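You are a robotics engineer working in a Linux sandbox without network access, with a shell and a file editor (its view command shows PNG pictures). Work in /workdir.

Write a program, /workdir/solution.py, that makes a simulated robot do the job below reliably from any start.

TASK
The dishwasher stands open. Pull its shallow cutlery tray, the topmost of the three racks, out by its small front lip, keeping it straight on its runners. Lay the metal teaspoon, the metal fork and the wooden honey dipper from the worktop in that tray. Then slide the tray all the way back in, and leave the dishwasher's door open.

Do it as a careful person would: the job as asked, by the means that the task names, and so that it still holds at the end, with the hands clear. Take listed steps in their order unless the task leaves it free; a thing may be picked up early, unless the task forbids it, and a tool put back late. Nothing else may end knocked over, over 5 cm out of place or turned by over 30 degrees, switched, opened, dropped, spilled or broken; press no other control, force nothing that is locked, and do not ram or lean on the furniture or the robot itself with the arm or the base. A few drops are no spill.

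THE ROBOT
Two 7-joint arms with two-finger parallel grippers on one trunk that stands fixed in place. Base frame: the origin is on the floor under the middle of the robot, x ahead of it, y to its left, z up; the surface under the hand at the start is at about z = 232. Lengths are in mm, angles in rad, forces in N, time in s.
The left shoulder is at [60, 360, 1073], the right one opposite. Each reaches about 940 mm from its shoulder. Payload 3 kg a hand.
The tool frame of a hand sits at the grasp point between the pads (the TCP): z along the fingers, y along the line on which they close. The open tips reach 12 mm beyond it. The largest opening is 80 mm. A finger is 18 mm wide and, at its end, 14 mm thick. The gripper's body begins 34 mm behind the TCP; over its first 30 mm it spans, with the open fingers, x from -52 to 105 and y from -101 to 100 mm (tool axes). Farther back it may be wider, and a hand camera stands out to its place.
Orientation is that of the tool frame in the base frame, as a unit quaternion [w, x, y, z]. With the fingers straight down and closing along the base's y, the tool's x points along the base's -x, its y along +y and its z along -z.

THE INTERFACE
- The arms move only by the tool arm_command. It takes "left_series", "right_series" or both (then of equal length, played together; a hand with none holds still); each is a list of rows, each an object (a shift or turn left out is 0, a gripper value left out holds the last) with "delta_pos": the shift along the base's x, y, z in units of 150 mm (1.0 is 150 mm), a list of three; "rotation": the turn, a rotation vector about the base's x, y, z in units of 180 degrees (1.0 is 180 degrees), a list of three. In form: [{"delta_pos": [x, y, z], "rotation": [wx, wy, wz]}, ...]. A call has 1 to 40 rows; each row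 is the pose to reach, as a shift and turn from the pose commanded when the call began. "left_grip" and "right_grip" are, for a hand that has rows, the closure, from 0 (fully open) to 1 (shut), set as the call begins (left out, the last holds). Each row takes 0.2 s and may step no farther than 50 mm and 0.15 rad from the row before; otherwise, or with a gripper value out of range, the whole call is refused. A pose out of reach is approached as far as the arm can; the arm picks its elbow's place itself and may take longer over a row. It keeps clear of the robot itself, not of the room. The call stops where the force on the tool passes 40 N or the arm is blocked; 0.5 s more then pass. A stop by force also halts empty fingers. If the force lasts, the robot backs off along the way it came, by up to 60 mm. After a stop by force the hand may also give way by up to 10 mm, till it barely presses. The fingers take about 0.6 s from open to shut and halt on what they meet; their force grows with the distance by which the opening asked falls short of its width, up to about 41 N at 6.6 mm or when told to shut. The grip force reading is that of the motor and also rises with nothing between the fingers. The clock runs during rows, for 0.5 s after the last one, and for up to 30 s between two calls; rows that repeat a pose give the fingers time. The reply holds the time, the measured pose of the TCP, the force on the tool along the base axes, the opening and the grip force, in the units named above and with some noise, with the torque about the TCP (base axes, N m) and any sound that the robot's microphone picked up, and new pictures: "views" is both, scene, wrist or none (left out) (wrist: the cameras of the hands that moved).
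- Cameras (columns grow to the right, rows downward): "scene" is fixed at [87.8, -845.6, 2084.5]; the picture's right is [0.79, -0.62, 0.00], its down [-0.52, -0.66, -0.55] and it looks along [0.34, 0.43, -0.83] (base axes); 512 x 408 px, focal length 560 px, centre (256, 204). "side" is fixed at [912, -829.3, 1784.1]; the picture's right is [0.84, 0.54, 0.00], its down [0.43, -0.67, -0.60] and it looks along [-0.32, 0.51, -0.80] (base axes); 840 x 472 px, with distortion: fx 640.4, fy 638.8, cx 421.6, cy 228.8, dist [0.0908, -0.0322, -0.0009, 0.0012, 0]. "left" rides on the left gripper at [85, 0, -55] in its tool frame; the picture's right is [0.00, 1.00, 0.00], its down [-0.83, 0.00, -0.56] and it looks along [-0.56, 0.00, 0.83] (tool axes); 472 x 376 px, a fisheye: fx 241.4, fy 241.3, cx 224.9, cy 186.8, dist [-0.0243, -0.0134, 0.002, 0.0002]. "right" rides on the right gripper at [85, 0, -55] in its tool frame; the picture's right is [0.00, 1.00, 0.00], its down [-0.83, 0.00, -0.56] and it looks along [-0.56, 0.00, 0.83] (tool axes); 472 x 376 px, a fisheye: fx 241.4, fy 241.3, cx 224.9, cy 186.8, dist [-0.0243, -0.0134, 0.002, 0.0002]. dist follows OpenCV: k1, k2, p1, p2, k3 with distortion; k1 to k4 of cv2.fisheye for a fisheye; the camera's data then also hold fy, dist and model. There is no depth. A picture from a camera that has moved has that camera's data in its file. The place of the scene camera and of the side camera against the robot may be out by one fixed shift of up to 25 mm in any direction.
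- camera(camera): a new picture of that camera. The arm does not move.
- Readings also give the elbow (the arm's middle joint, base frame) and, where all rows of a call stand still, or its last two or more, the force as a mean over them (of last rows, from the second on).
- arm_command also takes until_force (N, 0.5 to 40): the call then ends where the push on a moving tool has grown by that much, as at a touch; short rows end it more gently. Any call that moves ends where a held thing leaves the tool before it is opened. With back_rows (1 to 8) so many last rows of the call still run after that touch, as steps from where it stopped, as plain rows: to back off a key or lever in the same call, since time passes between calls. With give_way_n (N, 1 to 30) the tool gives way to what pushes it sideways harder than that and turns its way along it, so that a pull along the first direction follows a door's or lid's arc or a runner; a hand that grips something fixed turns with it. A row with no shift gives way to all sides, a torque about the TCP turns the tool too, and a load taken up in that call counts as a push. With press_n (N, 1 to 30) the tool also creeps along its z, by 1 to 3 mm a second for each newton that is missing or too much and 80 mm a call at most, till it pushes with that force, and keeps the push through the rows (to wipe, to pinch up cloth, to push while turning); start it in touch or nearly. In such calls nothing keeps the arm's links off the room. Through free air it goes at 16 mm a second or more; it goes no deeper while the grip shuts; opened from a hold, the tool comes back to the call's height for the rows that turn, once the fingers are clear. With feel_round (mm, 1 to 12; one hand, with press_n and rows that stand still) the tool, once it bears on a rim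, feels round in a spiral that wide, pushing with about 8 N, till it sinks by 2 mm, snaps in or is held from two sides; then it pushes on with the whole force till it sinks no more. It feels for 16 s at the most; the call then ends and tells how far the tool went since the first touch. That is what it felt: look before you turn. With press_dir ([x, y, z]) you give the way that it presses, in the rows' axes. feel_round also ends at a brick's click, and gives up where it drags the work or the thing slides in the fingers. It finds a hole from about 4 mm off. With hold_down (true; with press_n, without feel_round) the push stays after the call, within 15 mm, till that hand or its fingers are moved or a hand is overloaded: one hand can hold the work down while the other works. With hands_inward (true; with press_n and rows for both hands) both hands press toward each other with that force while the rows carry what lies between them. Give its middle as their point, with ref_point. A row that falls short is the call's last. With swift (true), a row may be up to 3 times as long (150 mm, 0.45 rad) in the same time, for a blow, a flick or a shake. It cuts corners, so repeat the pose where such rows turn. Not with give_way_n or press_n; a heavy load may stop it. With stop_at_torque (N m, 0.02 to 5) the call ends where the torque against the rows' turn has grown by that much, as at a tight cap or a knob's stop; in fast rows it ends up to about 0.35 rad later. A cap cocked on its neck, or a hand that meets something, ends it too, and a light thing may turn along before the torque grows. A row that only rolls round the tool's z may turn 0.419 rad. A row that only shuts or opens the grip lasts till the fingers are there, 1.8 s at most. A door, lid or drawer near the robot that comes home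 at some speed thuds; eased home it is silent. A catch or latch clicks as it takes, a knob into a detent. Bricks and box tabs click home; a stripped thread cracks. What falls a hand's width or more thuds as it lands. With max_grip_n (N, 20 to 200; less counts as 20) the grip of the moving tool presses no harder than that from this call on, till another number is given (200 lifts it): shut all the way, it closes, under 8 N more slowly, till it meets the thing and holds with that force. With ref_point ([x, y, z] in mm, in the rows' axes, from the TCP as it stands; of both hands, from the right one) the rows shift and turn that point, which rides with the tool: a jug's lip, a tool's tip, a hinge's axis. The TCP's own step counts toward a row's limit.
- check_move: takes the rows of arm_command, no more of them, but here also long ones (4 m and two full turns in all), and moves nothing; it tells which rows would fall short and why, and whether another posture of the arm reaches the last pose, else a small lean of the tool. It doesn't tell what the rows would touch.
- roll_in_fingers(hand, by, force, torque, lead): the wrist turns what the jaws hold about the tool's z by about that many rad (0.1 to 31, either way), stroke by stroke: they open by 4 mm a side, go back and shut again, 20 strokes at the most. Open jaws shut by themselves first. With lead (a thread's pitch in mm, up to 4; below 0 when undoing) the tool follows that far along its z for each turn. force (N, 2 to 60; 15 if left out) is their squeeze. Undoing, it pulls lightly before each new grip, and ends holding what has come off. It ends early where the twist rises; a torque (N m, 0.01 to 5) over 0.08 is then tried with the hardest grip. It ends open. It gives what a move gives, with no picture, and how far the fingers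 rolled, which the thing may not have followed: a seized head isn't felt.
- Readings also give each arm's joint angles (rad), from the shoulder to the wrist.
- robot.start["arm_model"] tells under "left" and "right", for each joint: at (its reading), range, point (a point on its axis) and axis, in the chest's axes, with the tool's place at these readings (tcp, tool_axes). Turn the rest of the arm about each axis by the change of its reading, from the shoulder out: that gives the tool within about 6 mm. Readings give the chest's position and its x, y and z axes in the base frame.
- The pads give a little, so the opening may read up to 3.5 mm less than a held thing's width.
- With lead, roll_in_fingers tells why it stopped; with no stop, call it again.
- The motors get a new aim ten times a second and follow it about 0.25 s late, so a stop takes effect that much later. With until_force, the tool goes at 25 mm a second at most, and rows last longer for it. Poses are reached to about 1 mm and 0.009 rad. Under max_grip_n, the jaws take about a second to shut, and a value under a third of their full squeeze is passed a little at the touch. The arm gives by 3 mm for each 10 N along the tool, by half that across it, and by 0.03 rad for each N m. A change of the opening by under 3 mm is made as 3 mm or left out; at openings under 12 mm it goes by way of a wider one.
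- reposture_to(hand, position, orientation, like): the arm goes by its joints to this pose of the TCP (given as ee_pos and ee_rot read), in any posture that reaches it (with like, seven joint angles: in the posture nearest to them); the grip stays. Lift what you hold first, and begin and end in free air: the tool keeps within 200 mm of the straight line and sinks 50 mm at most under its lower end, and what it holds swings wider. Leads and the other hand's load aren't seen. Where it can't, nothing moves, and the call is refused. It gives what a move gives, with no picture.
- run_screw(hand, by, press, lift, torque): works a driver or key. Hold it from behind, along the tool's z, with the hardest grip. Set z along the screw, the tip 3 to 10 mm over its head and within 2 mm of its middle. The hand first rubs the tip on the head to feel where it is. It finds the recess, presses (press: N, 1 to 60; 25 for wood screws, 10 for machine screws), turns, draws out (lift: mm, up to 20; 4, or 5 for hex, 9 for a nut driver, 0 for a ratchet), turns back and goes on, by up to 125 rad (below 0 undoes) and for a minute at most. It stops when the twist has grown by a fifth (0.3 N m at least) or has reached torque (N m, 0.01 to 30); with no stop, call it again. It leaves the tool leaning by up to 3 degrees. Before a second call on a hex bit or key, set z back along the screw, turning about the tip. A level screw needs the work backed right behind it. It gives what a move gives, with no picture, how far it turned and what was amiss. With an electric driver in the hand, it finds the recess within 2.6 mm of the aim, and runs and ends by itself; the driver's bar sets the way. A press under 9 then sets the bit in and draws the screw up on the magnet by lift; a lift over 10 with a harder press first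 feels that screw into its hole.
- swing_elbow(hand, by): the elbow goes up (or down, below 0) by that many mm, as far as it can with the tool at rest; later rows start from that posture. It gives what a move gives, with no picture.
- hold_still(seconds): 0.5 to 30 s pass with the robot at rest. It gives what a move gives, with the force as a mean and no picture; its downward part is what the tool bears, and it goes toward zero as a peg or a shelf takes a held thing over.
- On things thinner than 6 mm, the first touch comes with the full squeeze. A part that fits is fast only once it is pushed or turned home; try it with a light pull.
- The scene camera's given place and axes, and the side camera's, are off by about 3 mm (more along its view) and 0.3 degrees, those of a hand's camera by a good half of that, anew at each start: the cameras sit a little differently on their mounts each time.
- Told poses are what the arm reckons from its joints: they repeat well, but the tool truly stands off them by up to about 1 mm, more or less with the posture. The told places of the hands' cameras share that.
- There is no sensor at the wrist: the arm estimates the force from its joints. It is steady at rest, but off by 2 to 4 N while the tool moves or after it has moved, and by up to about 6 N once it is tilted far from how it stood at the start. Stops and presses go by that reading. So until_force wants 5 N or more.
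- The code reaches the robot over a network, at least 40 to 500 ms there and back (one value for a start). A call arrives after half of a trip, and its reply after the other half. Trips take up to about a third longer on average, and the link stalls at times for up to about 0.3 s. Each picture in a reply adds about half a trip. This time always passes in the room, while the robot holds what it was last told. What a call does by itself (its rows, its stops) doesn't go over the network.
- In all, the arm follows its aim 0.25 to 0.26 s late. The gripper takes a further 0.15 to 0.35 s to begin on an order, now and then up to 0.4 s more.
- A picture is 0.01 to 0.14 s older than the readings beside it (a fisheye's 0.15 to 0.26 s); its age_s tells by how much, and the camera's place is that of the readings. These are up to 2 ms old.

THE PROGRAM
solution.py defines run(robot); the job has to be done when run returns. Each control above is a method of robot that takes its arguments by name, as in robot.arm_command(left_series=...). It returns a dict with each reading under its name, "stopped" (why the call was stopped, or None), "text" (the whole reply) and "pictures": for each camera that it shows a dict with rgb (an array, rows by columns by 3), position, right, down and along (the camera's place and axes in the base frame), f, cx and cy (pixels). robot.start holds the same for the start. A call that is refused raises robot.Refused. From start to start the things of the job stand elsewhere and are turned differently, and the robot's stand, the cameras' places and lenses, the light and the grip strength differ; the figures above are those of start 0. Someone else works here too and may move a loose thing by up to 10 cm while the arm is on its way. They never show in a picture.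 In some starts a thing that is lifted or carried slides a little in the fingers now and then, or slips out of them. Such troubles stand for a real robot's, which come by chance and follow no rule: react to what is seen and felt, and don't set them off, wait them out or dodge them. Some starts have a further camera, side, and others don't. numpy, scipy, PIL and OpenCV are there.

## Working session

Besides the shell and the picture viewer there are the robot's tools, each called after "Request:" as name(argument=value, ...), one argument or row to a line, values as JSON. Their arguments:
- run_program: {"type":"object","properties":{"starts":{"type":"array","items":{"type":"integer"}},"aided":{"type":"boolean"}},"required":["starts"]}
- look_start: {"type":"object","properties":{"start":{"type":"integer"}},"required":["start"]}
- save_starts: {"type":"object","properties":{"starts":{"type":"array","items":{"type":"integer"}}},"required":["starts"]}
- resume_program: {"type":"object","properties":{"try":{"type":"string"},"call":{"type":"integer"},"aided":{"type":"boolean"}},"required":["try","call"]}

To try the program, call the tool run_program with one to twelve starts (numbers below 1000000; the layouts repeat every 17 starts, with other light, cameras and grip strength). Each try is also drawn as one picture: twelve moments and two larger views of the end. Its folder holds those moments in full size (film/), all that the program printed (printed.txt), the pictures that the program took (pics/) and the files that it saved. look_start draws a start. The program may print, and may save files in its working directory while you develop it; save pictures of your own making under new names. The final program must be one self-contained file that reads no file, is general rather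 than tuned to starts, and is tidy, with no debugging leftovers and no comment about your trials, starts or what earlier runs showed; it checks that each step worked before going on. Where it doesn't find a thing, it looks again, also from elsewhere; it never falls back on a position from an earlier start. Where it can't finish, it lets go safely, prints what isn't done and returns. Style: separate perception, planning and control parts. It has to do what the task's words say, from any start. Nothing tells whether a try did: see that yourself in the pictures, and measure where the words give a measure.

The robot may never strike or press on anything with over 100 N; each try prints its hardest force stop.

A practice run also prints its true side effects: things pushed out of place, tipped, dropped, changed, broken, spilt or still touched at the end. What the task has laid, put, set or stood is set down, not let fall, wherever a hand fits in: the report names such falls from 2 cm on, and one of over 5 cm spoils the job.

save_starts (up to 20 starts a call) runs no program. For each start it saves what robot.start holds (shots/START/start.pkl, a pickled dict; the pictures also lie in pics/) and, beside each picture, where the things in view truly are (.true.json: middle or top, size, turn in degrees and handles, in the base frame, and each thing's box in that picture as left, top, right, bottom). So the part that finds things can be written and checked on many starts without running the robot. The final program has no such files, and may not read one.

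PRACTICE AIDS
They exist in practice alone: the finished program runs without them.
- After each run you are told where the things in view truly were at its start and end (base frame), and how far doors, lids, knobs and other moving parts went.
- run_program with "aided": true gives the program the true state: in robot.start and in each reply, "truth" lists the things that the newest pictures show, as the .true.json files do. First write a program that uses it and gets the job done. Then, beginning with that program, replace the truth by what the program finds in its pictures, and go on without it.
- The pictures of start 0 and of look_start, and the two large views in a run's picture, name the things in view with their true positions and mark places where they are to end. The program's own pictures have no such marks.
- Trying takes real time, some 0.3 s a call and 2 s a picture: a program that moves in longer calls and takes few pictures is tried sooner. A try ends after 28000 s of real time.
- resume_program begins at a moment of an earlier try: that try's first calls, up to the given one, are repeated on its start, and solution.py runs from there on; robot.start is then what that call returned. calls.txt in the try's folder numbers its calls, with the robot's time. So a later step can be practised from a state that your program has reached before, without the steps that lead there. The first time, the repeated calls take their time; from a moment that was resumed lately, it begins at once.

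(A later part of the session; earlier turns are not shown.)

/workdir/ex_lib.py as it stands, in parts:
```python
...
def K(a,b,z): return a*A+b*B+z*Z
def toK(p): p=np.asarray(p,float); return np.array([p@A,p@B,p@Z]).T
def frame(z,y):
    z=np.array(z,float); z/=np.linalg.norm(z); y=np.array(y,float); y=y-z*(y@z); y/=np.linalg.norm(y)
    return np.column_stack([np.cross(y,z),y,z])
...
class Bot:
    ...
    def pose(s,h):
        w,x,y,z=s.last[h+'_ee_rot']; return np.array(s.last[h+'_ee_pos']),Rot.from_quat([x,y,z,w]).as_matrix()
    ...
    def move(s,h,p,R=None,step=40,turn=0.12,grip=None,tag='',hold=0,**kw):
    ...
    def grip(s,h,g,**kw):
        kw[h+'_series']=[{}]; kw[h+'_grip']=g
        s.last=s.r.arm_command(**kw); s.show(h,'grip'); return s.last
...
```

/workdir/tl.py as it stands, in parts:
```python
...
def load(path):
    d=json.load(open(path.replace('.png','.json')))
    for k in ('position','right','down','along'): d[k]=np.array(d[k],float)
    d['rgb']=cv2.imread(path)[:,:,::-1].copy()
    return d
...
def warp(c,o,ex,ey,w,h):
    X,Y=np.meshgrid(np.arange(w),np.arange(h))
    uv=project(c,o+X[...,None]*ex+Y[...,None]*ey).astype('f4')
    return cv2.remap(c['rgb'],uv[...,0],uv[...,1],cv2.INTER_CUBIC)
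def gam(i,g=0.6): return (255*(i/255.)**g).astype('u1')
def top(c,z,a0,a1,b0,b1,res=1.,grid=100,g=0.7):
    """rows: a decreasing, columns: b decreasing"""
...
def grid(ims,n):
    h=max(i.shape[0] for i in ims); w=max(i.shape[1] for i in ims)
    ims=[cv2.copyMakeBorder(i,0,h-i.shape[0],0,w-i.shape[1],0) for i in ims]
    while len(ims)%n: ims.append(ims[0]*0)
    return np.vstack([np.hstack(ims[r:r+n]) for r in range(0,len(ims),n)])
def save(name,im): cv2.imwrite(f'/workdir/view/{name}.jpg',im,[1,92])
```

View /workdir/view/a.jpg

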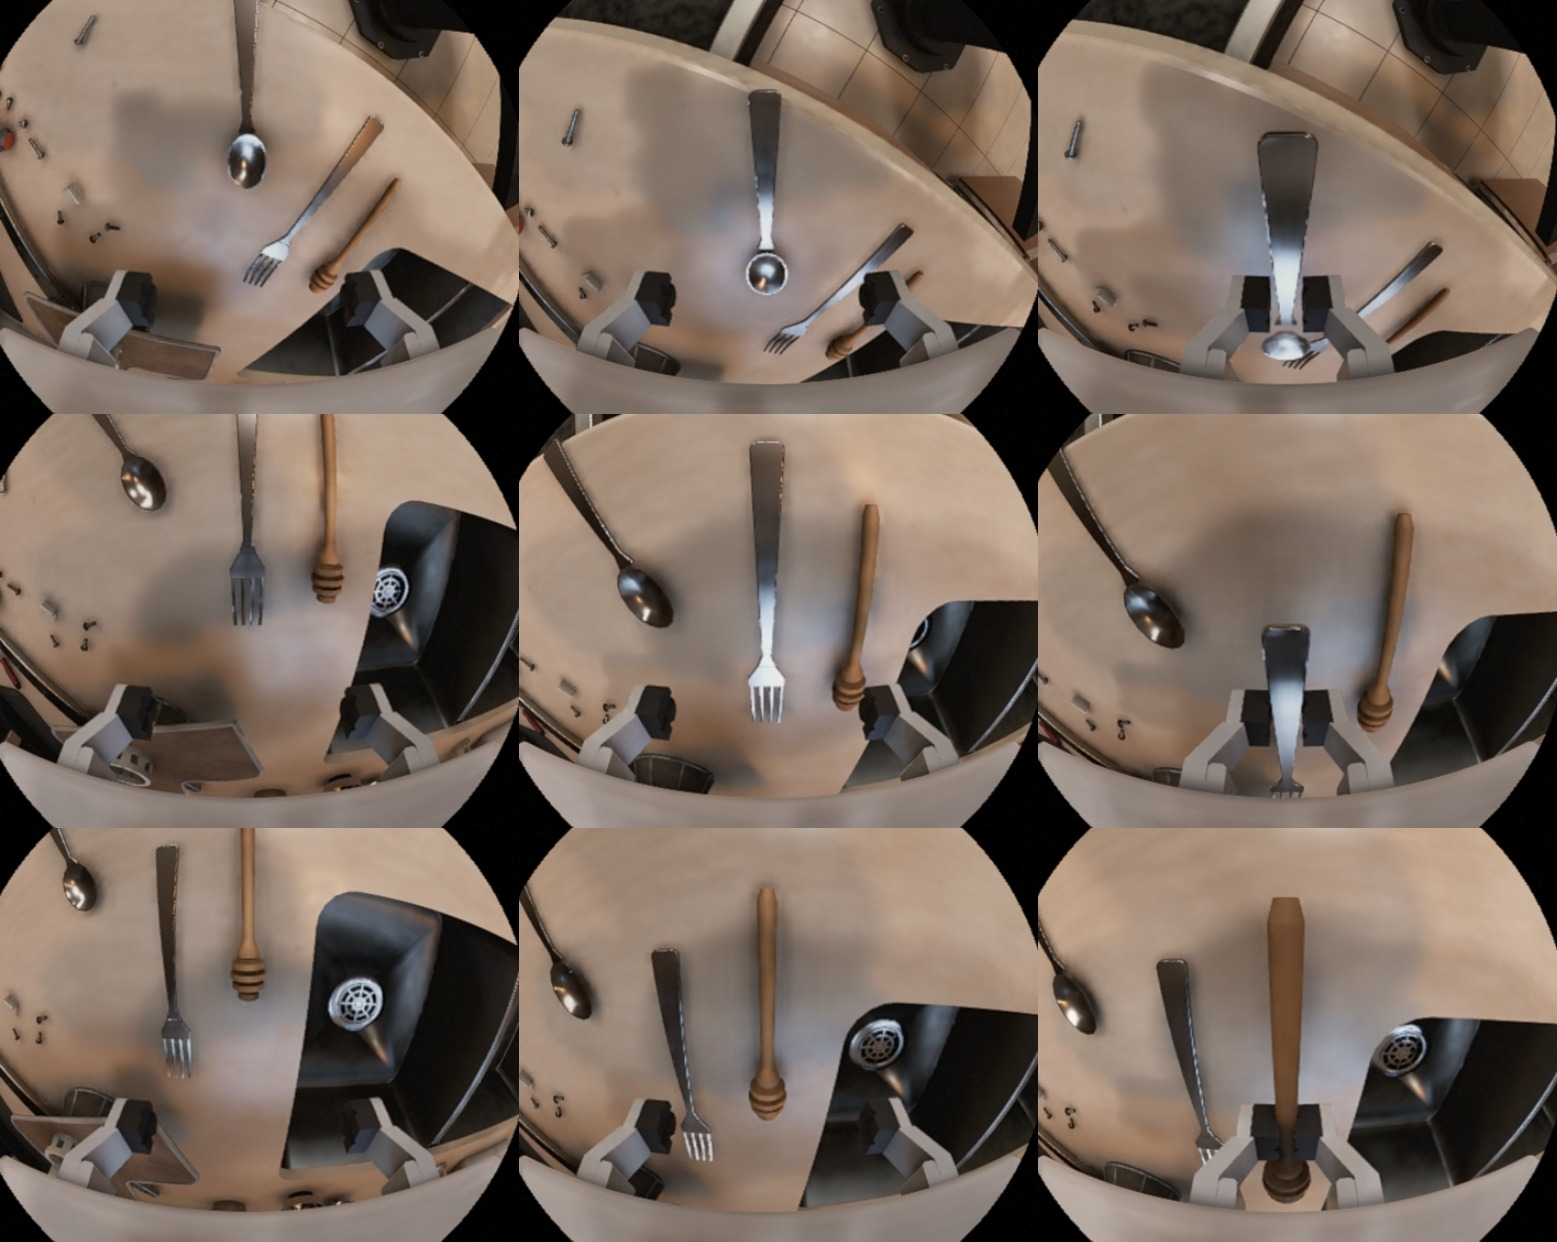

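```bash
cd /workdir; python3 - <<'E'
from tl import *
fs=sorted(glob.glob('runs/007_start13/pics/*_left.png'))[1:]
T=[([702,77,901],71,1),([685,185,901],42,4),([651,226,909],45,7)]
ims=[]
for c,yaw,i in T:
    d=np.array([np.cos(np.radians(yaw)),np.sin(np.radians(yaw)),0]); n=np.cross(Z,d); r=1/7.
    for f in (fs[i],fs[i-1]):
        im=gam(warp(load(f),np.array(c)-d*105+n*20,d*r,-n*r,int(210/r),int(40/r)),.8)[:,:,::-1].copy()
        for u in range(-100,101,10):
            x=int((u+105)/r); cv2.putText(im,str(u),(x-10,12),0,.4,(0,255,255))
            for v in range(-15,16,5): cv2.circle(im,(x,int((20-v)/r)),1,(0,255,0),-1)
        ims.append(im)
save('a',grid([ims[0],ims[2],ims[3],ims[4],ims[5]],1))
E
```

```text
(no output)
```

View /workdir/view/a.jpg

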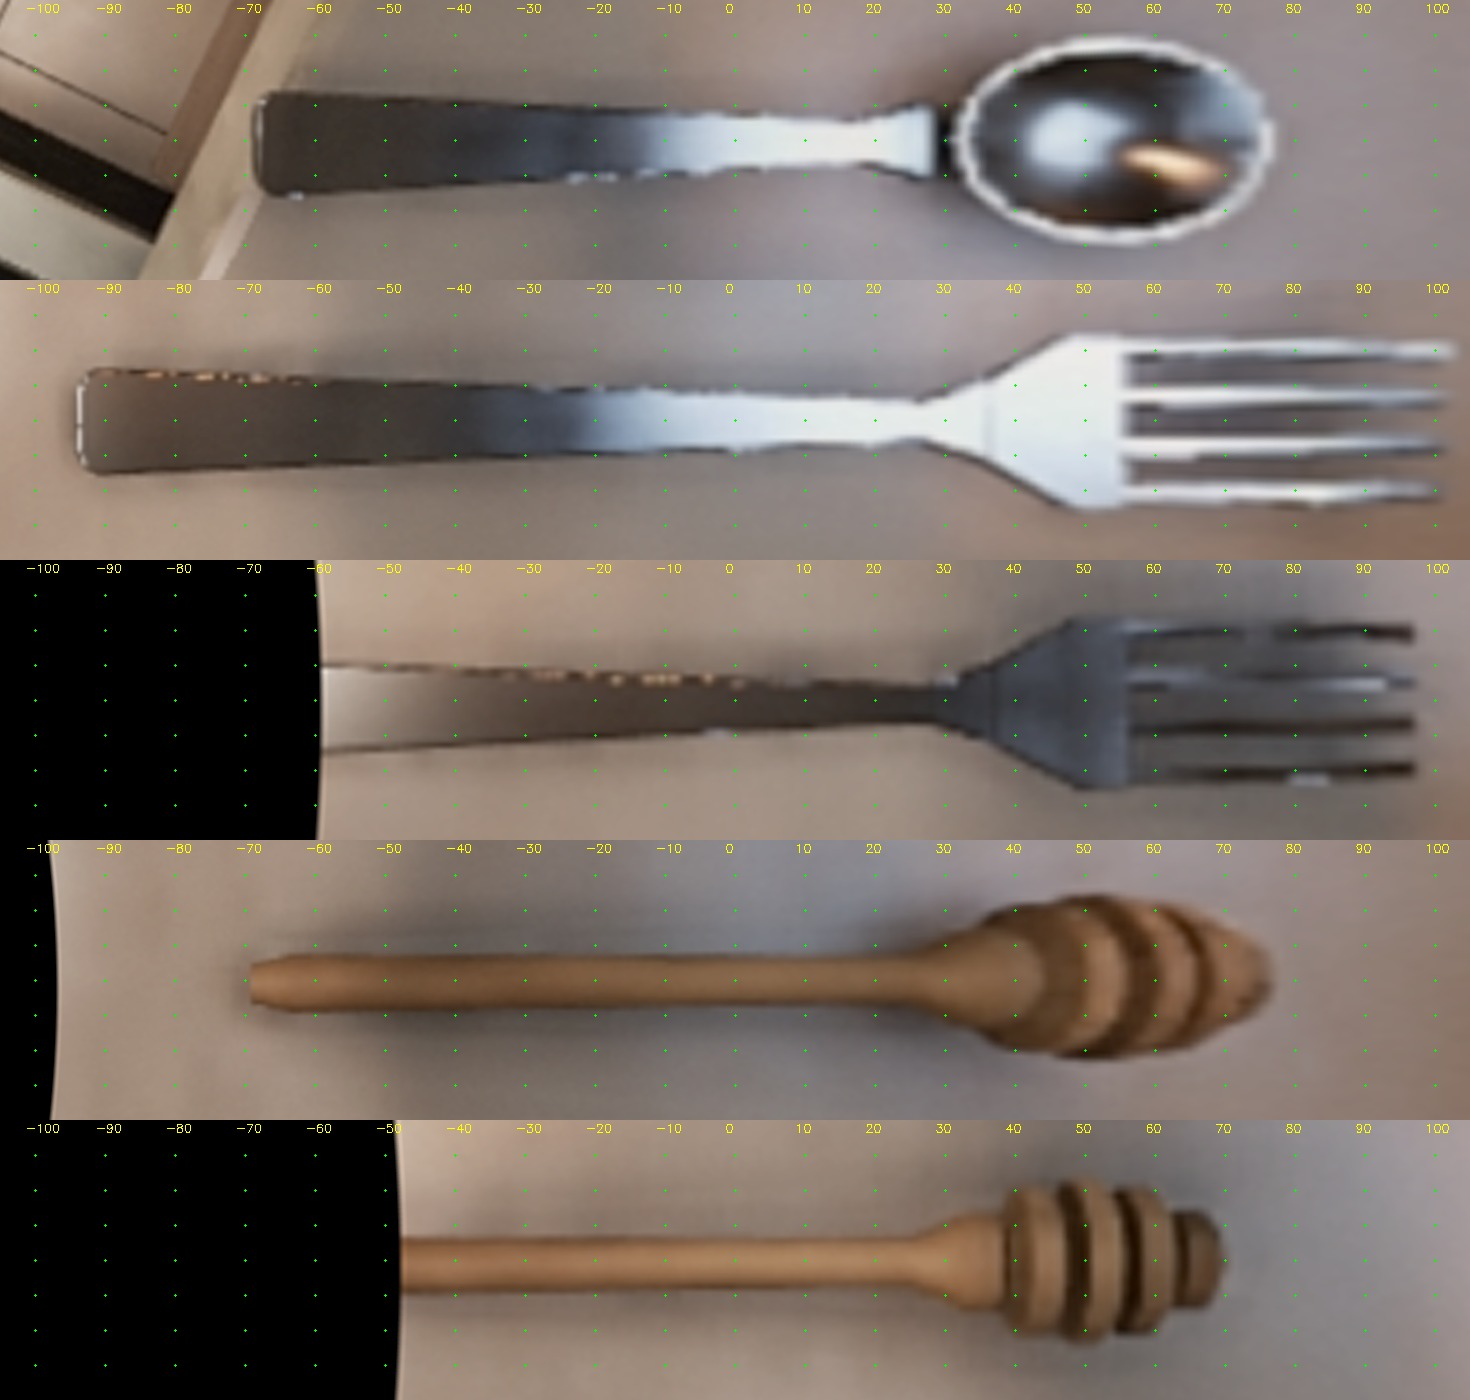

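```bash
cd /workdir; cat > ex6.py <<'E'
import json
def run(robot):
    b=Bot(robot); b.show=lambda *a:None
    D=frame(-Z,B); log={}
    def pic(h,tag):
        r=robot.camera(camera=h)
        for t in r['truth']: log.setdefault(tag,[]).append(t)
    b.move('right',K(150,-760,1050),D,hold=1); pic('right','d1')
    b.move('right',K(320,-760,1000),D,hold=1); pic('right','d2')
    b.move('right',K(420,-580,1110),D,hold=1); pic('right','w0')
    b.move('right',K(100,-700,1100),D,hold=1)
    b.move('left',K(600,-250,1110),D,hold=1); pic('left','w1')
    b.move('left',K(600,-440,1110),D,hold=1); pic('left','w2')
    b.move('left',K(740,-360,1110),D,hold=1); pic('left','w3')
    json.dump(log,open('log.json','w'))
E
cat ex_lib.py ex6.py > solution.py
```

```text
(no output)
```

Request:
run_program(
  starts=[17,18,23,24,32],
  aided=true,
)

```text
start 17: the program ran to its end; ended at 21 s after 13 calls; force stops 0; side effects: none; picture: runs/008_start17/film.png
truly, at the start (base frame, mm): dishwasher cutlery rack middle [934.0, -195.0, 734.0], slid to 0.0 (shut 0.0, open 420.0); teaspoon middle [664.0, 274.0, 901.0], turned -125.0 degrees; table fork middle [690.0, 109.0, 901.0], turned -150.0 degrees; honey dipper middle [757.0, 57.0, 909.0], turned -134.0 degrees; panel clip middle [878.0, 96.0, 903.0], turned 5.0 degrees; dishwasher filter middle [955.0, 295.0, 956.0], turned -33.0 degrees
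truly, at the end (base frame, mm): dishwasher cutlery rack middle [934.0, -195.0, 734.0], slid to 0.0 (shut 0.0, open 420.0); teaspoon middle [664.0, 274.0, 901.0], turned -125.0 degrees; table fork middle [690.0, 109.0, 901.0], turned -150.0 degrees; honey dipper middle [757.0, 57.0, 909.0], turned -134.0 degrees; dishwasher filter middle [955.0, 295.0, 956.0], turned -33.0 degrees; torx screw middle [857.0, 142.0, 901.0], turned -35.0 degrees; torx screw middle [885.0, 146.0, 901.0], turned 12.0 degrees; panel clip middle [878.0, 96.0, 903.0], turned 5.0 degrees; torx screw middle [914.0, 111.0, 901.0], turned 59.0 degrees; torx screw middle [889.0, 38.0, 901.0], turned 106.0 degrees; lower spray arm middle [1044.0, 225.0, 907.0], turned 74.0 degrees; torx screw middle [892.0, 10.0, 901.0], turned 153.0 degrees; torx screw middle [789.0, -19.0, 901.0], turned 34.0 degrees; stubby orange screwdriver middle [946.0, -10.0, 908.0], turned -37.0 degrees; torx screw middle [899.0, -17.0, 901.0], turned -160.0 degrees; flask cap middle [1039.0, 564.0, 1090.0], turned -45.0 degrees
truly, parts that move: dishwasher cutlery rack slides from 0 (shut) to 420 (open) mm: 0 at the start, 0 to 0 on the way, 0 at the end; drill direction switch slides from -5 (shut) to 5 (open) mm: 5 at the start, 5 to 5 on the way, 5 at the end; drill trigger slides from 0 (shut) to 8 (open) mm: -0 at the start, -0 to -0 on the way, -0 at the end; drill chuck turns from 0 (shut) to 360 (open) degrees: 0 at the start, 0 to 0 on the way, 0 at the end

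start 18: the program ran to its end; ended at 15 s after 13 calls; force stops 0; side effects: none; picture: runs/008_start18/film.png
truly, at the start (base frame, mm): dishwasher cutlery rack middle [969.0, -230.0, 734.0], slid to 0.0 (shut 0.0, open 420.0); teaspoon middle [742.0, 28.0, 901.0], turned 34.0 degrees; table fork middle [735.0, 142.0, 901.0], turned 45.0 degrees; honey dipper middle [629.0, 181.0, 909.0], turned -65.0 degrees; panel clip middle [914.0, 61.0, 903.0], turned 5.0 degrees
truly, at the end (base frame, mm): dishwasher cutlery rack middle [969.0, -230.0, 734.0], slid to 0.0 (shut 0.0, open 420.0); teaspoon middle [742.0, 28.0, 901.0], turned 34.0 degrees; table fork middle [735.0, 142.0, 901.0], turned 45.0 degrees; honey dipper middle [629.0, 181.0, 909.0], turned -65.0 degrees; dishwasher filter middle [990.0, 260.0, 956.0], turned -33.0 degrees; torx screw middle [892.0, 107.0, 901.0], turned -35.0 degrees; torx screw middle [921.0, 111.0, 901.0], turned 12.0 degrees; panel clip middle [914.0, 61.0, 903.0], turned 5.0 degrees; torx screw middle [949.0, 76.0, 901.0], turned 59.0 degrees; torx screw middle [925.0, 3.0, 901.0], turned 106.0 degrees; lower spray arm middle [1079.0, 190.0, 907.0], turned 74.0 degrees; torx screw middle [824.0, -54.0, 901.0], turned 34.0 degrees; torx screw middle [927.0, -25.0, 901.0], turned 153.0 degrees; flask cap middle [1075.0, 529.0, 1090.0], turned -45.0 degrees; sink strainer middle [944.0, 589.0, 924.0], turned -45.0 degrees; stubby orange screwdriver middle [981.0, -45.0, 908.0], turned -37.0 degrees
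truly, parts that move: dishwasher cutlery rack slides from 0 (shut) to 420 (open) mm: 0 at the start, 0 to 0 on the way, 0 at the end; drill direction switch slides from -5 (shut) to 5 (open) mm: 5 at the start, 5 to 5 on the way, 5 at the end; drill trigger slides from 0 (shut) to 8 (open) mm: -0 at the start, -0 to -0 on the way, -0 at the end

start 23: the program ran to its end; ended at 21 s after 13 calls; force stops 0; side effects: none; picture: runs/008_start23/film.png
truly, at the start (base frame, mm): teaspoon middle [651.0, 321.0, 901.0], turned -146.0 degrees; table fork middle [665.0, 212.0, 901.0], turned 45.0 degrees; honey dipper middle [562.0, 260.0, 909.0], turned -49.0 degrees; torx screw middle [754.0, 17.0, 901.0], turned 34.0 degrees; torx screw middle [821.0, 178.0, 901.0], turned -35.0 degrees; panel clip middle [843.0, 132.0, 903.0], turned 5.0 degrees; torx screw middle [850.0, 182.0, 901.0], turned 12.0 degrees
truly, at the end (base frame, mm): teaspoon middle [651.0, 321.0, 901.0], turned -146.0 degrees; table fork middle [665.0, 212.0, 901.0], turned 45.0 degrees; honey dipper middle [562.0, 260.0, 909.0], turned -49.0 degrees; dishwasher filter middle [919.0, 331.0, 956.0], turned -33.0 degrees; torx screw middle [821.0, 178.0, 901.0], turned -35.0 degrees; torx screw middle [850.0, 182.0, 901.0], turned 12.0 degrees; panel clip middle [843.0, 132.0, 903.0], turned 5.0 degrees; torx screw middle [878.0, 147.0, 901.0], turned 59.0 degrees; torx screw middle [854.0, 74.0, 901.0], turned 106.0 degrees; lower spray arm middle [1008.0, 261.0, 907.0], turned 74.0 degrees; torx screw middle [856.0, 46.0, 901.0], turned 153.0 degrees; torx screw middle [754.0, 17.0, 901.0], turned 34.0 degrees; stubby orange screwdriver middle [910.0, 26.0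, 908.0], turned -37.0 degrees; torx screw middle [863.0, 19.0, 901.0], turned -160.0 degrees; driver bit middle [895.0, -7.0, 900.0], turned -17.0 degrees; small red screwdriver middle [1000.0, 61.0, 903.0], turned -139.0 degrees
truly, parts that move: drill direction switch slides from -5 (shut) to 5 (open) mm: 5 at the start, 5 to 5 on the way, 5 at the end; drill trigger slides from 0 (shut) to 8 (open) mm: -0 at the start, -0 to -0 on the way, -0 at the end; drill battery catch turns from 0 (shut) to 10 (open) degrees: -0 at the start, -0 to -0 on the way, -0 at the end; drill chuck turns from 0 (shut) to 360 (open) degrees: 0 at the start, 0 to 0 on the way, 0 at the end

start 24: the program ran to its end; ended at 19 s after 13 calls; force stops 0; side effects: none; picture: runs/008_start24/film.png
truly, at the start (base frame, mm): teaspoon middle [834.0, -110.0, 901.0], turned 135.0 degrees; table fork middle [700.0, 177.0, 901.0], turned 45.0 degrees; honey dipper middle [608.0, 186.0, 909.0], turned -128.0 degrees
truly, at the end (base frame, mm): teaspoon middle [834.0, -110.0, 901.0], turned 135.0 degrees; table fork middle [700.0, 177.0, 901.0], turned 45.0 degrees; honey dipper middle [608.0, 186.0, 909.0], turned -128.0 degrees; dishwasher filter middle [955.0, 295.0, 956.0], turned -33.0 degrees; torx screw middle [857.0, 142.0, 901.0], turned -35.0 degrees; torx screw middle [885.0, 146.0, 901.0], turned 12.0 degrees; panel clip middle [878.0, 97.0, 903.0], turned 5.0 degrees; torx screw middle [914.0, 111.0, 901.0], turned 59.0 degrees; torx screw middle [889.0, 38.0, 901.0], turned 106.0 degrees; lower spray arm middle [1044.0, 225.0, 907.0], turned 74.0 degrees; torx screw middle [892.0, 10.0, 901.0], turned 153.0 degrees; torx screw middle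 [789.0, -19.0, 901.0], turned 34.0 degrees; stubby orange screwdriver middle [946.0, -10.0, 908.0], turned -37.0 degrees; torx screw middle [899.0, -16.0, 901.0], turned -160.0 degrees; flask cap middle [1039.0, 565.0, 1090.0], turned -45.0 degrees; driver bit middle [931.0, -42.0, 900.0], turned -17.0 degrees
truly, parts that move: drill chuck turns from 0 (shut) to 360 (open) degrees: 0 at the start, 0 to 0 on the way, 0 at the end; drill direction switch slides from -5 (shut) to 5 (open) mm: 5 at the start, 5 to 5 on the way, 5 at the end; drill trigger slides from 0 (shut) to 8 (open) mm: -0 at the start, -0 to -0 on the way, -0 at the end

start 32: the program ran to its end; ended at 17 s after 13 calls; force stops 0; side effects: none; picture: runs/008_start32/film.png
truly, at the start (base frame, mm): teaspoon middle [771.0, 78.0, 901.0], turned 45.0 degrees; table fork middle [830.0, 355.0, 901.0], turned -138.0 degrees; honey dipper middle [655.0, 131.0, 909.0], turned 37.0 degrees
truly, at the end (base frame, mm): teaspoon middle [771.0, 78.0, 901.0], turned 45.0 degrees; table fork middle [830.0, 355.0, 901.0], turned -138.0 degrees; honey dipper middle [655.0, 131.0, 909.0], turned 37.0 degrees; dishwasher filter middle [990.0, 260.0, 956.0], turned -33.0 degrees; torx screw middle [892.0, 107.0, 901.0], turned -35.0 degrees; torx screw middle [921.0, 111.0, 901.0], turned 12.0 degrees; panel clip middle [914.0, 61.0, 903.0], turned 5.0 degrees; torx screw middle [949.0, 76.0, 901.0], turned 59.0 degrees; torx screw middle [925.0, 3.0, 901.0], turned 106.0 degrees; lower spray arm middle [1079.0, 190.0, 907.0], turned 74.0 degrees; torx screw middle [824.0, -54.0, 901.0], turned 34.0 degrees; torx screw middle [927.0, -25.0, 901.0], turned 153.0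 degrees; sink strainer middle [944.0, 589.0, 924.0], turned -45.0 degrees; steel flask middle [1075.0, 529.0, 999.0], turned -45.0 degrees; stubby orange screwdriver middle [981.0, -45.0, 908.0], turned -37.0 degrees; torx screw middle [934.0, -52.0, 901.0], turned -160.0 degrees
truly, parts that move: drill trigger slides from 0 (shut) to 8 (open) mm: -0 at the start, -0 to -0 on the way, -0 at the end; drill battery catch turns from 0 (shut) to 10 (open) degrees: -0 at the start, -0 to -0 on the way, -0 at the end; drill chuck turns from 0 (shut) to 360 (open) degrees: 0 at the start, 0 to 0 on the way, 0 at the end; drill direction switch slides from -5 (shut) to 5 (open) mm: 5 at the start, 5 to 5 on the way, 5 at the end
```

```bash
cd /workdir; ls runs runs/008_start32 runs/008_start32/pics | tr '\n' ' '; python3 - <<'E'
from tl import *
ims=[]
for s in (17,23,32):
    fs=sorted(glob.glob(f'runs/008_start{s}/pics/*_right.png'))[1:]
    ims+=[top(load(f),809,130,560,-1200,-400,res=1.5,grid=100) for f in fs[:2]]+[top(load(f'runs/008_start{s}/pics/000_right.png'),809,130,560,-1200,-400,res=1.5)]
save('a',grid(ims,3))
ims=[]
for s in (17,32):
    fs=sorted(glob.glob(f'runs/008_start{s}/pics/*_left.png'))[1:]+sorted(glob.glob(f'runs/008_start{s}/pics/*_right.png'))[-1:]
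    ims+=[top(load(f),899,440,1040,-850,-50,res=1.6,grid=100) for f in fs]
save('b',grid([ims[i] for i in (0,1,2,4,5,6,3,7)],3))
E
```

```text
runs: 002_start1 003_start2 004_start2 005_start2 006_start2 007_start13 008_start17 008_start18 008_start23 008_start24 008_start32  runs/008_start32: calls.txt film film.png log.json pics printed.txt solution.py  runs/008_start32/pics: 000_left.json 000_left.png 000_right.json 000_right.png 000_scene.json 000_scene.png 000_side.json 000_side.png 002_right.json 002_right.png 004_right.json 004_right.png 007_right.json 007_right.png 011_left.json 011_left.png 013_left.json 013_left.png 015_left.json 015_left.png 
```

View /workdir/view/a.jpg

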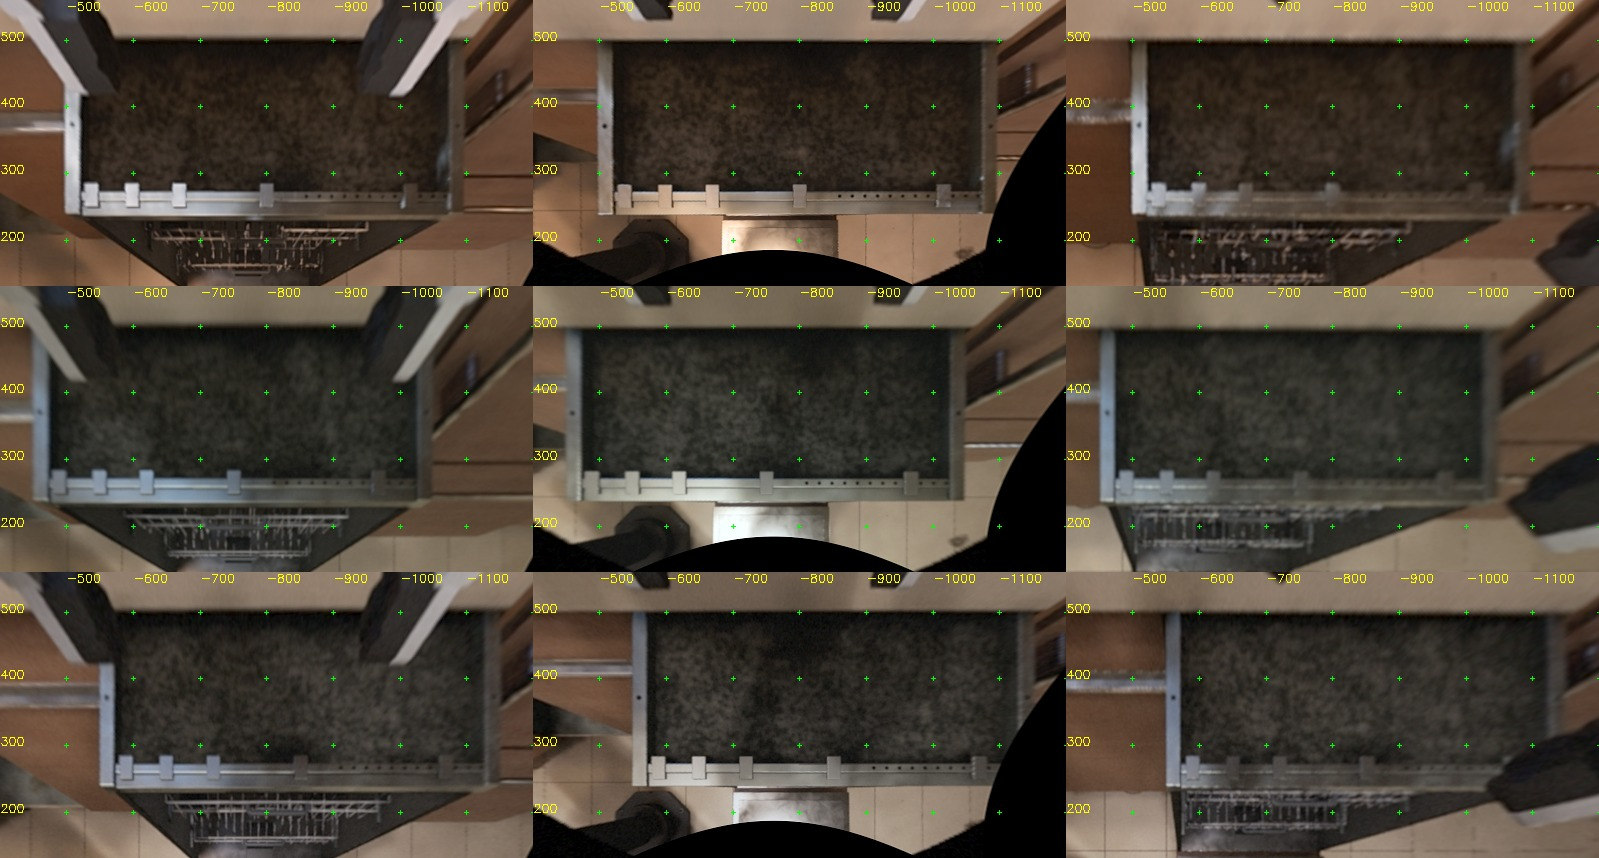

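View /workdir/view/b.jpg

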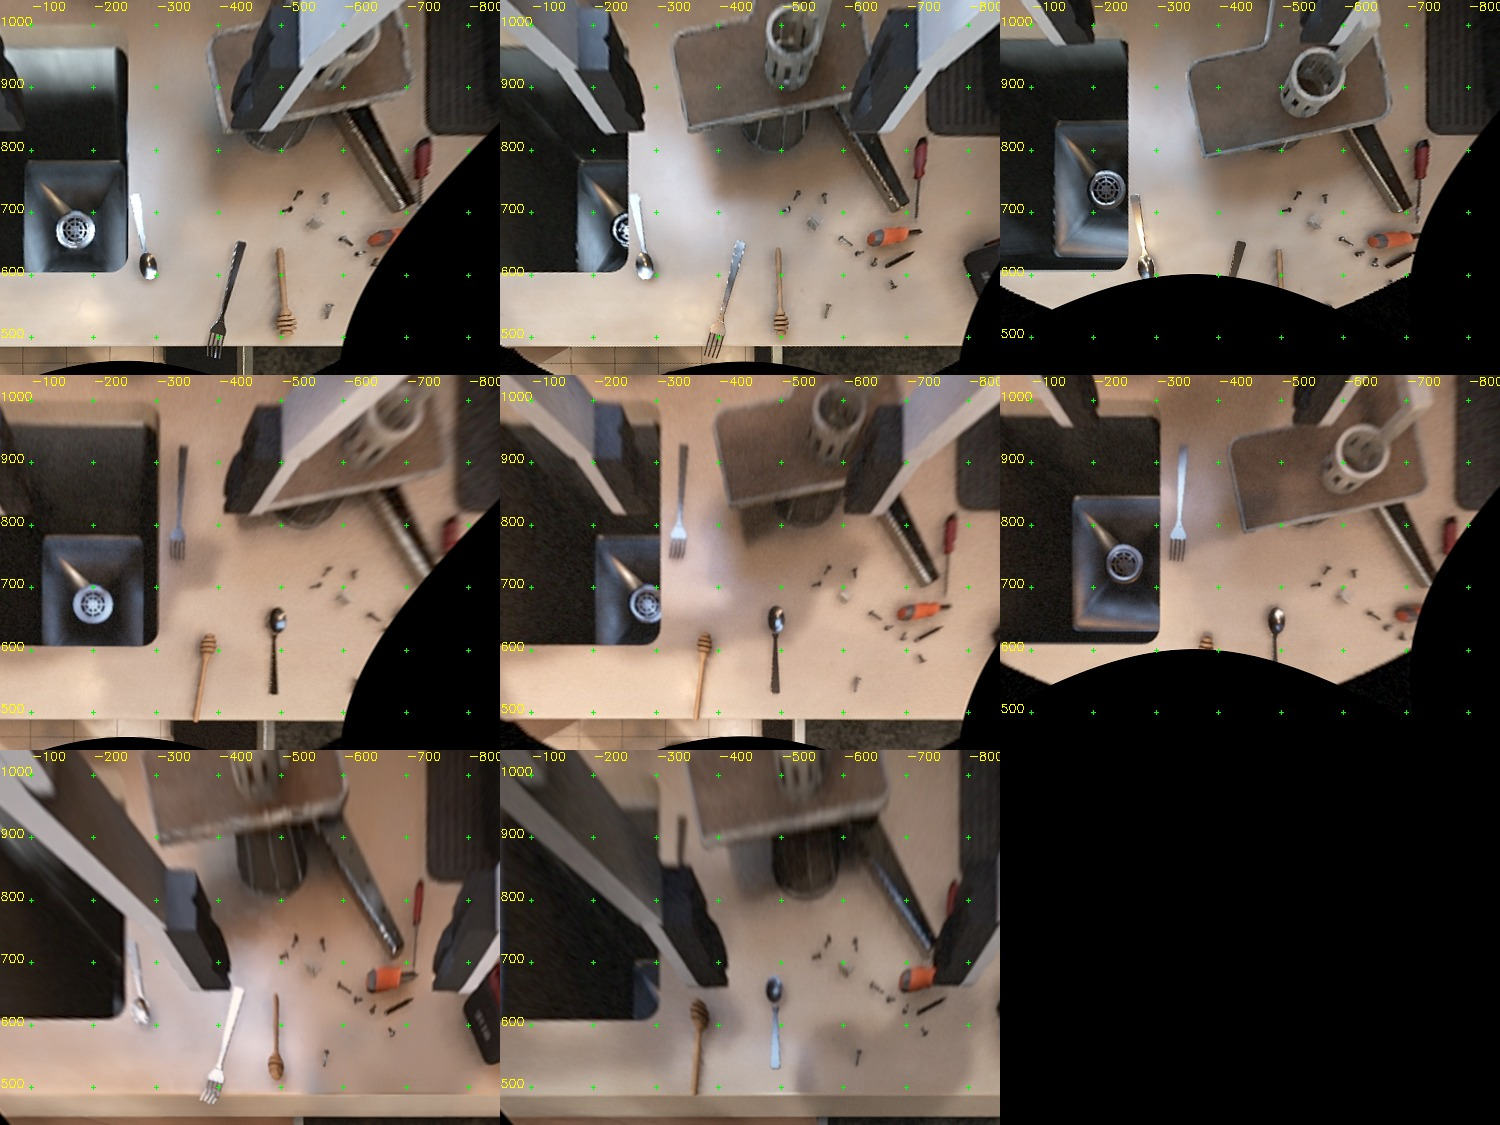

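```bash
cd /workdir; cat > ex7.py <<'E'
def run(robot):
    b=Bot(robot); h='left'; b.show=lambda *a:None
    b.move('right',K(50,-700,1100))
    Rz=lambda t: Rot.from_rotvec([0,0,t]).as_matrix(); D0=frame(-Z,[0,1,0])
    def tr(n): return [t for t in robot.camera(camera='left')['truth'] if t['name']==n][0]
    b.move(h,K(600,-350,1050),frame(-Z,B))
    for n,off,th,ro in (('table fork',5,15,0),('table fork',5,30,0),('table fork',5,0,7),('table fork',5,0,13),('table fork',45,0,13),('table fork',80,25,0),('table fork',-60,0,0),('teaspoon',10,15,0),('teaspoon',10,25,0),('teaspoon',10,0,7),('teaspoon',10,10,12)):
        for k in range(2):
            t=tr(n); c=np.array(t['centre']); yaw=np.radians(t['yaw']); d=np.array([np.cos(yaw),np.sin(yaw),0])
            g=(yaw+np.pi/2)%np.pi-np.pi/2
            R=Rz(g)@D0@Rot.from_rotvec([0,-np.radians(th),0]).as_matrix()@Rot.from_rotvec([np.radians(ro),0,0]).as_matrix()
            tip=c+d*off; tip[2]=897
            p=tip-R[:,2]*12+Z*(9*np.sin(np.radians(th))+28*np.sin(np.radians(ro)))
            if k==0: b.move(h,p+Z*50,R)
            b.move(h,p+Z*6,R,grip=1-(28 if off<40 else 38)/80,hold=1)
        b.move(h,p-Z*8,R,until_force=6,step=1.5)
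        q,_=b.pose(h)
        if ro: 
            b.grip(h,1-(19 if off<40 else 30)/80); b.move(h,q-Z*5,R,until_force=6,step=1.); q,_=b.pose(h)
        b.grip(h,1); w0=b.last['left_width']
        r=b.move(h,q+Z*25,R,step=15); t1=tr(n)
        b.move(h,q+Z*25+B*40,R); r=b.move(h,q+Z*25,R); t2=tr(n)
        print(n,off,th,ro,'z',toK(R[:,2]),'touch',round(q[2]-p[2],1),'w',w0,r['left_width'],'z/tilt',t1['centre'][2],t1['tilt'],t2['centre'][2],t2['tilt'],r['stopped'])
        b.move(h,q+Z*4,R)
        b.move(h,q-Z*4,R,until_force=6,step=1.5)
        b.grip(h,.55)
        b.move(h,q+Z*60,R)
E
cat ex_lib.py ex7.py > solution.py
```

```text
(no output)
```

Request:
run_program(
  starts=[8],
  aided=true,
)

```text
start 8: the program ran to its end; ended at 223 s after 188 calls; force stops 0; side effects: none; picture: runs/009_start8/film.png
truly, at the start (base frame, mm): dishwasher cutlery rack middle [898.0, -159.0, 734.0], slid to 0.0 (shut 0.0, open 420.0); teaspoon middle [658.0, 120.0, 901.0], turned 46.0 degrees; table fork middle [665.0, 212.0, 901.0], turned 45.0 degrees; honey dipper middle [604.0, 233.0, 909.0], turned -130.0 degrees; panel clip middle [843.0, 132.0, 903.0], turned 5.0 degrees; stubby orange screwdriver middle [910.0, 26.0, 908.0], turned -37.0 degrees; driver bit middle [895.0, -7.0, 900.0], turned -17.0 degrees; drill chuck middle [1013.0, -56.0, 1097.0], turned to 0.0 degrees (shut 0.0, open 360.0); drill direction switch middle [973.0, -142.0, 1063.0], slid to 5.0 (shut -5.0, open 5.0); drill trigger middle [988.0, -118.0, 1051.0], slid to -0.0 (shut 0.0, open 8.0); cordless drill middle [980.0, -137.0, 1037.0], turned 68.0 degrees; dishwasher filter middle [919.0, 331.0, 956.0], turned -33.0 degrees
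truly, at the end (base frame, mm): dishwasher cutlery rack middle [898.0, -159.0, 734.0], slid to 0.0 (shut 0.0, open 420.0); teaspoon middle [656.0, 123.0, 901.0], turned 45.0 degrees; table fork middle [725.0, 247.0, 901.0], turned 44.0 degrees; honey dipper middle [604.0, 233.0, 909.0], turned -130.0 degrees; torx screw middle [754.0, 17.0, 901.0], turned 34.0 degrees; panel clip middle [843.0, 132.0, 903.0], turned 5.0 degrees; torx screw middle [854.0, 74.0, 901.0], turned 106.0 degrees; torx screw middle [850.0, 182.0, 901.0], turned 12.0 degrees; torx screw middle [856.0, 46.0, 901.0], turned 153.0 degrees; torx screw middle [878.0, 147.0, 901.0], turned 59.0 degrees; torx screw middle [863.0, 19.0, 901.0], turned -160.0 degrees; torx screw middle [858.0, -26.0, 901.0], turned -113.0 degrees; stubby orange screwdriver middle [910.0, 26.0, 908.0], turned -37.0 degrees; driver bit middle [895.0, -7.0, 900.0], turned -17.0 degrees; dishwasher filter middle [923.0, 332.0, 956.0], turned -37.0 degrees; small red screwdriver middle [1000.0, 61.0, 903.0], turned -139.0 degrees
truly, parts that move: dishwasher cutlery rack slides from 0 (shut) to 420 (open) mm: 0 at the start, 0 to 0 on the way, 0 at the end; drill chuck turns from 0 (shut) to 360 (open) degrees: 0 at the start, 0 to 0 on the way, 0 at the end; drill direction switch slides from -5 (shut) to 5 (open) mm: 5 at the start, 5 to 5 on the way, 5 at the end; drill trigger slides from 0 (shut) to 8 (open) mm: -0 at the start, -0 to -0 on the way, -0 at the end; drill battery catch turns from 0 (shut) to 10 (open) degrees: -0 at the start, -0 to -0 on the way, -0 at the end
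table fork 5 15 0 z [ 0.26  0.   -0.97] touch -0.7 w 12.8 12.8 z/tilt 926.0 1 926.0 0 None
table fork 5 30 0 z [ 0.5   0.   -0.87] touch -1.0 w 12.4 12.4 z/tilt 926.0 1 926.0 0 None
table fork 5 0 7 z [ 0.   -0.12 -0.99] touch -1.3 w 0.0 0.0 z/tilt 901.0 0 901.0 0 None
table fork 5 0 13 z [ 0.01 -0.22 -0.97] touch -1.5 w 0.0 0.0 z/tilt 901.0 0 901.0 0 None
table fork 45 0 13 z [ 0.01 -0.22 -0.97] touch -0.2 w 0.0 0.0 z/tilt 901.0 0 901.0 0 None
table fork 80 25 0 z [ 0.42  0.   -0.91] touch -1.0 w 24.0 24.0 z/tilt 926.0 0 925.0 0 None
table fork -60 0 0 z [ 0.  0. -1.] touch -0.6 w 12.8 12.8 z/tilt 926.0 0 927.0 0 None
teaspoon 10 15 0 z [ 0.26 -0.   -0.97] touch -0.9 w 12.4 12.4 z/tilt 926.0 1 926.0 0 None
teaspoon 10 25 0 z [ 0.42 -0.01 -0.91] touch -0.8 w 12.8 12.8 z/tilt 926.0 0 926.0 0 None
teaspoon 10 0 7 z [ 0.   -0.12 -0.99] touch -1.0 w 0.0 0.0 z/tilt 901.0 0 901.0 0 None
teaspoon 10 10 12 z [ 0.17 -0.21 -0.96] touch -1.7 w 0.0 0.0 z/tilt 901.0 0 901.0 0 None
```

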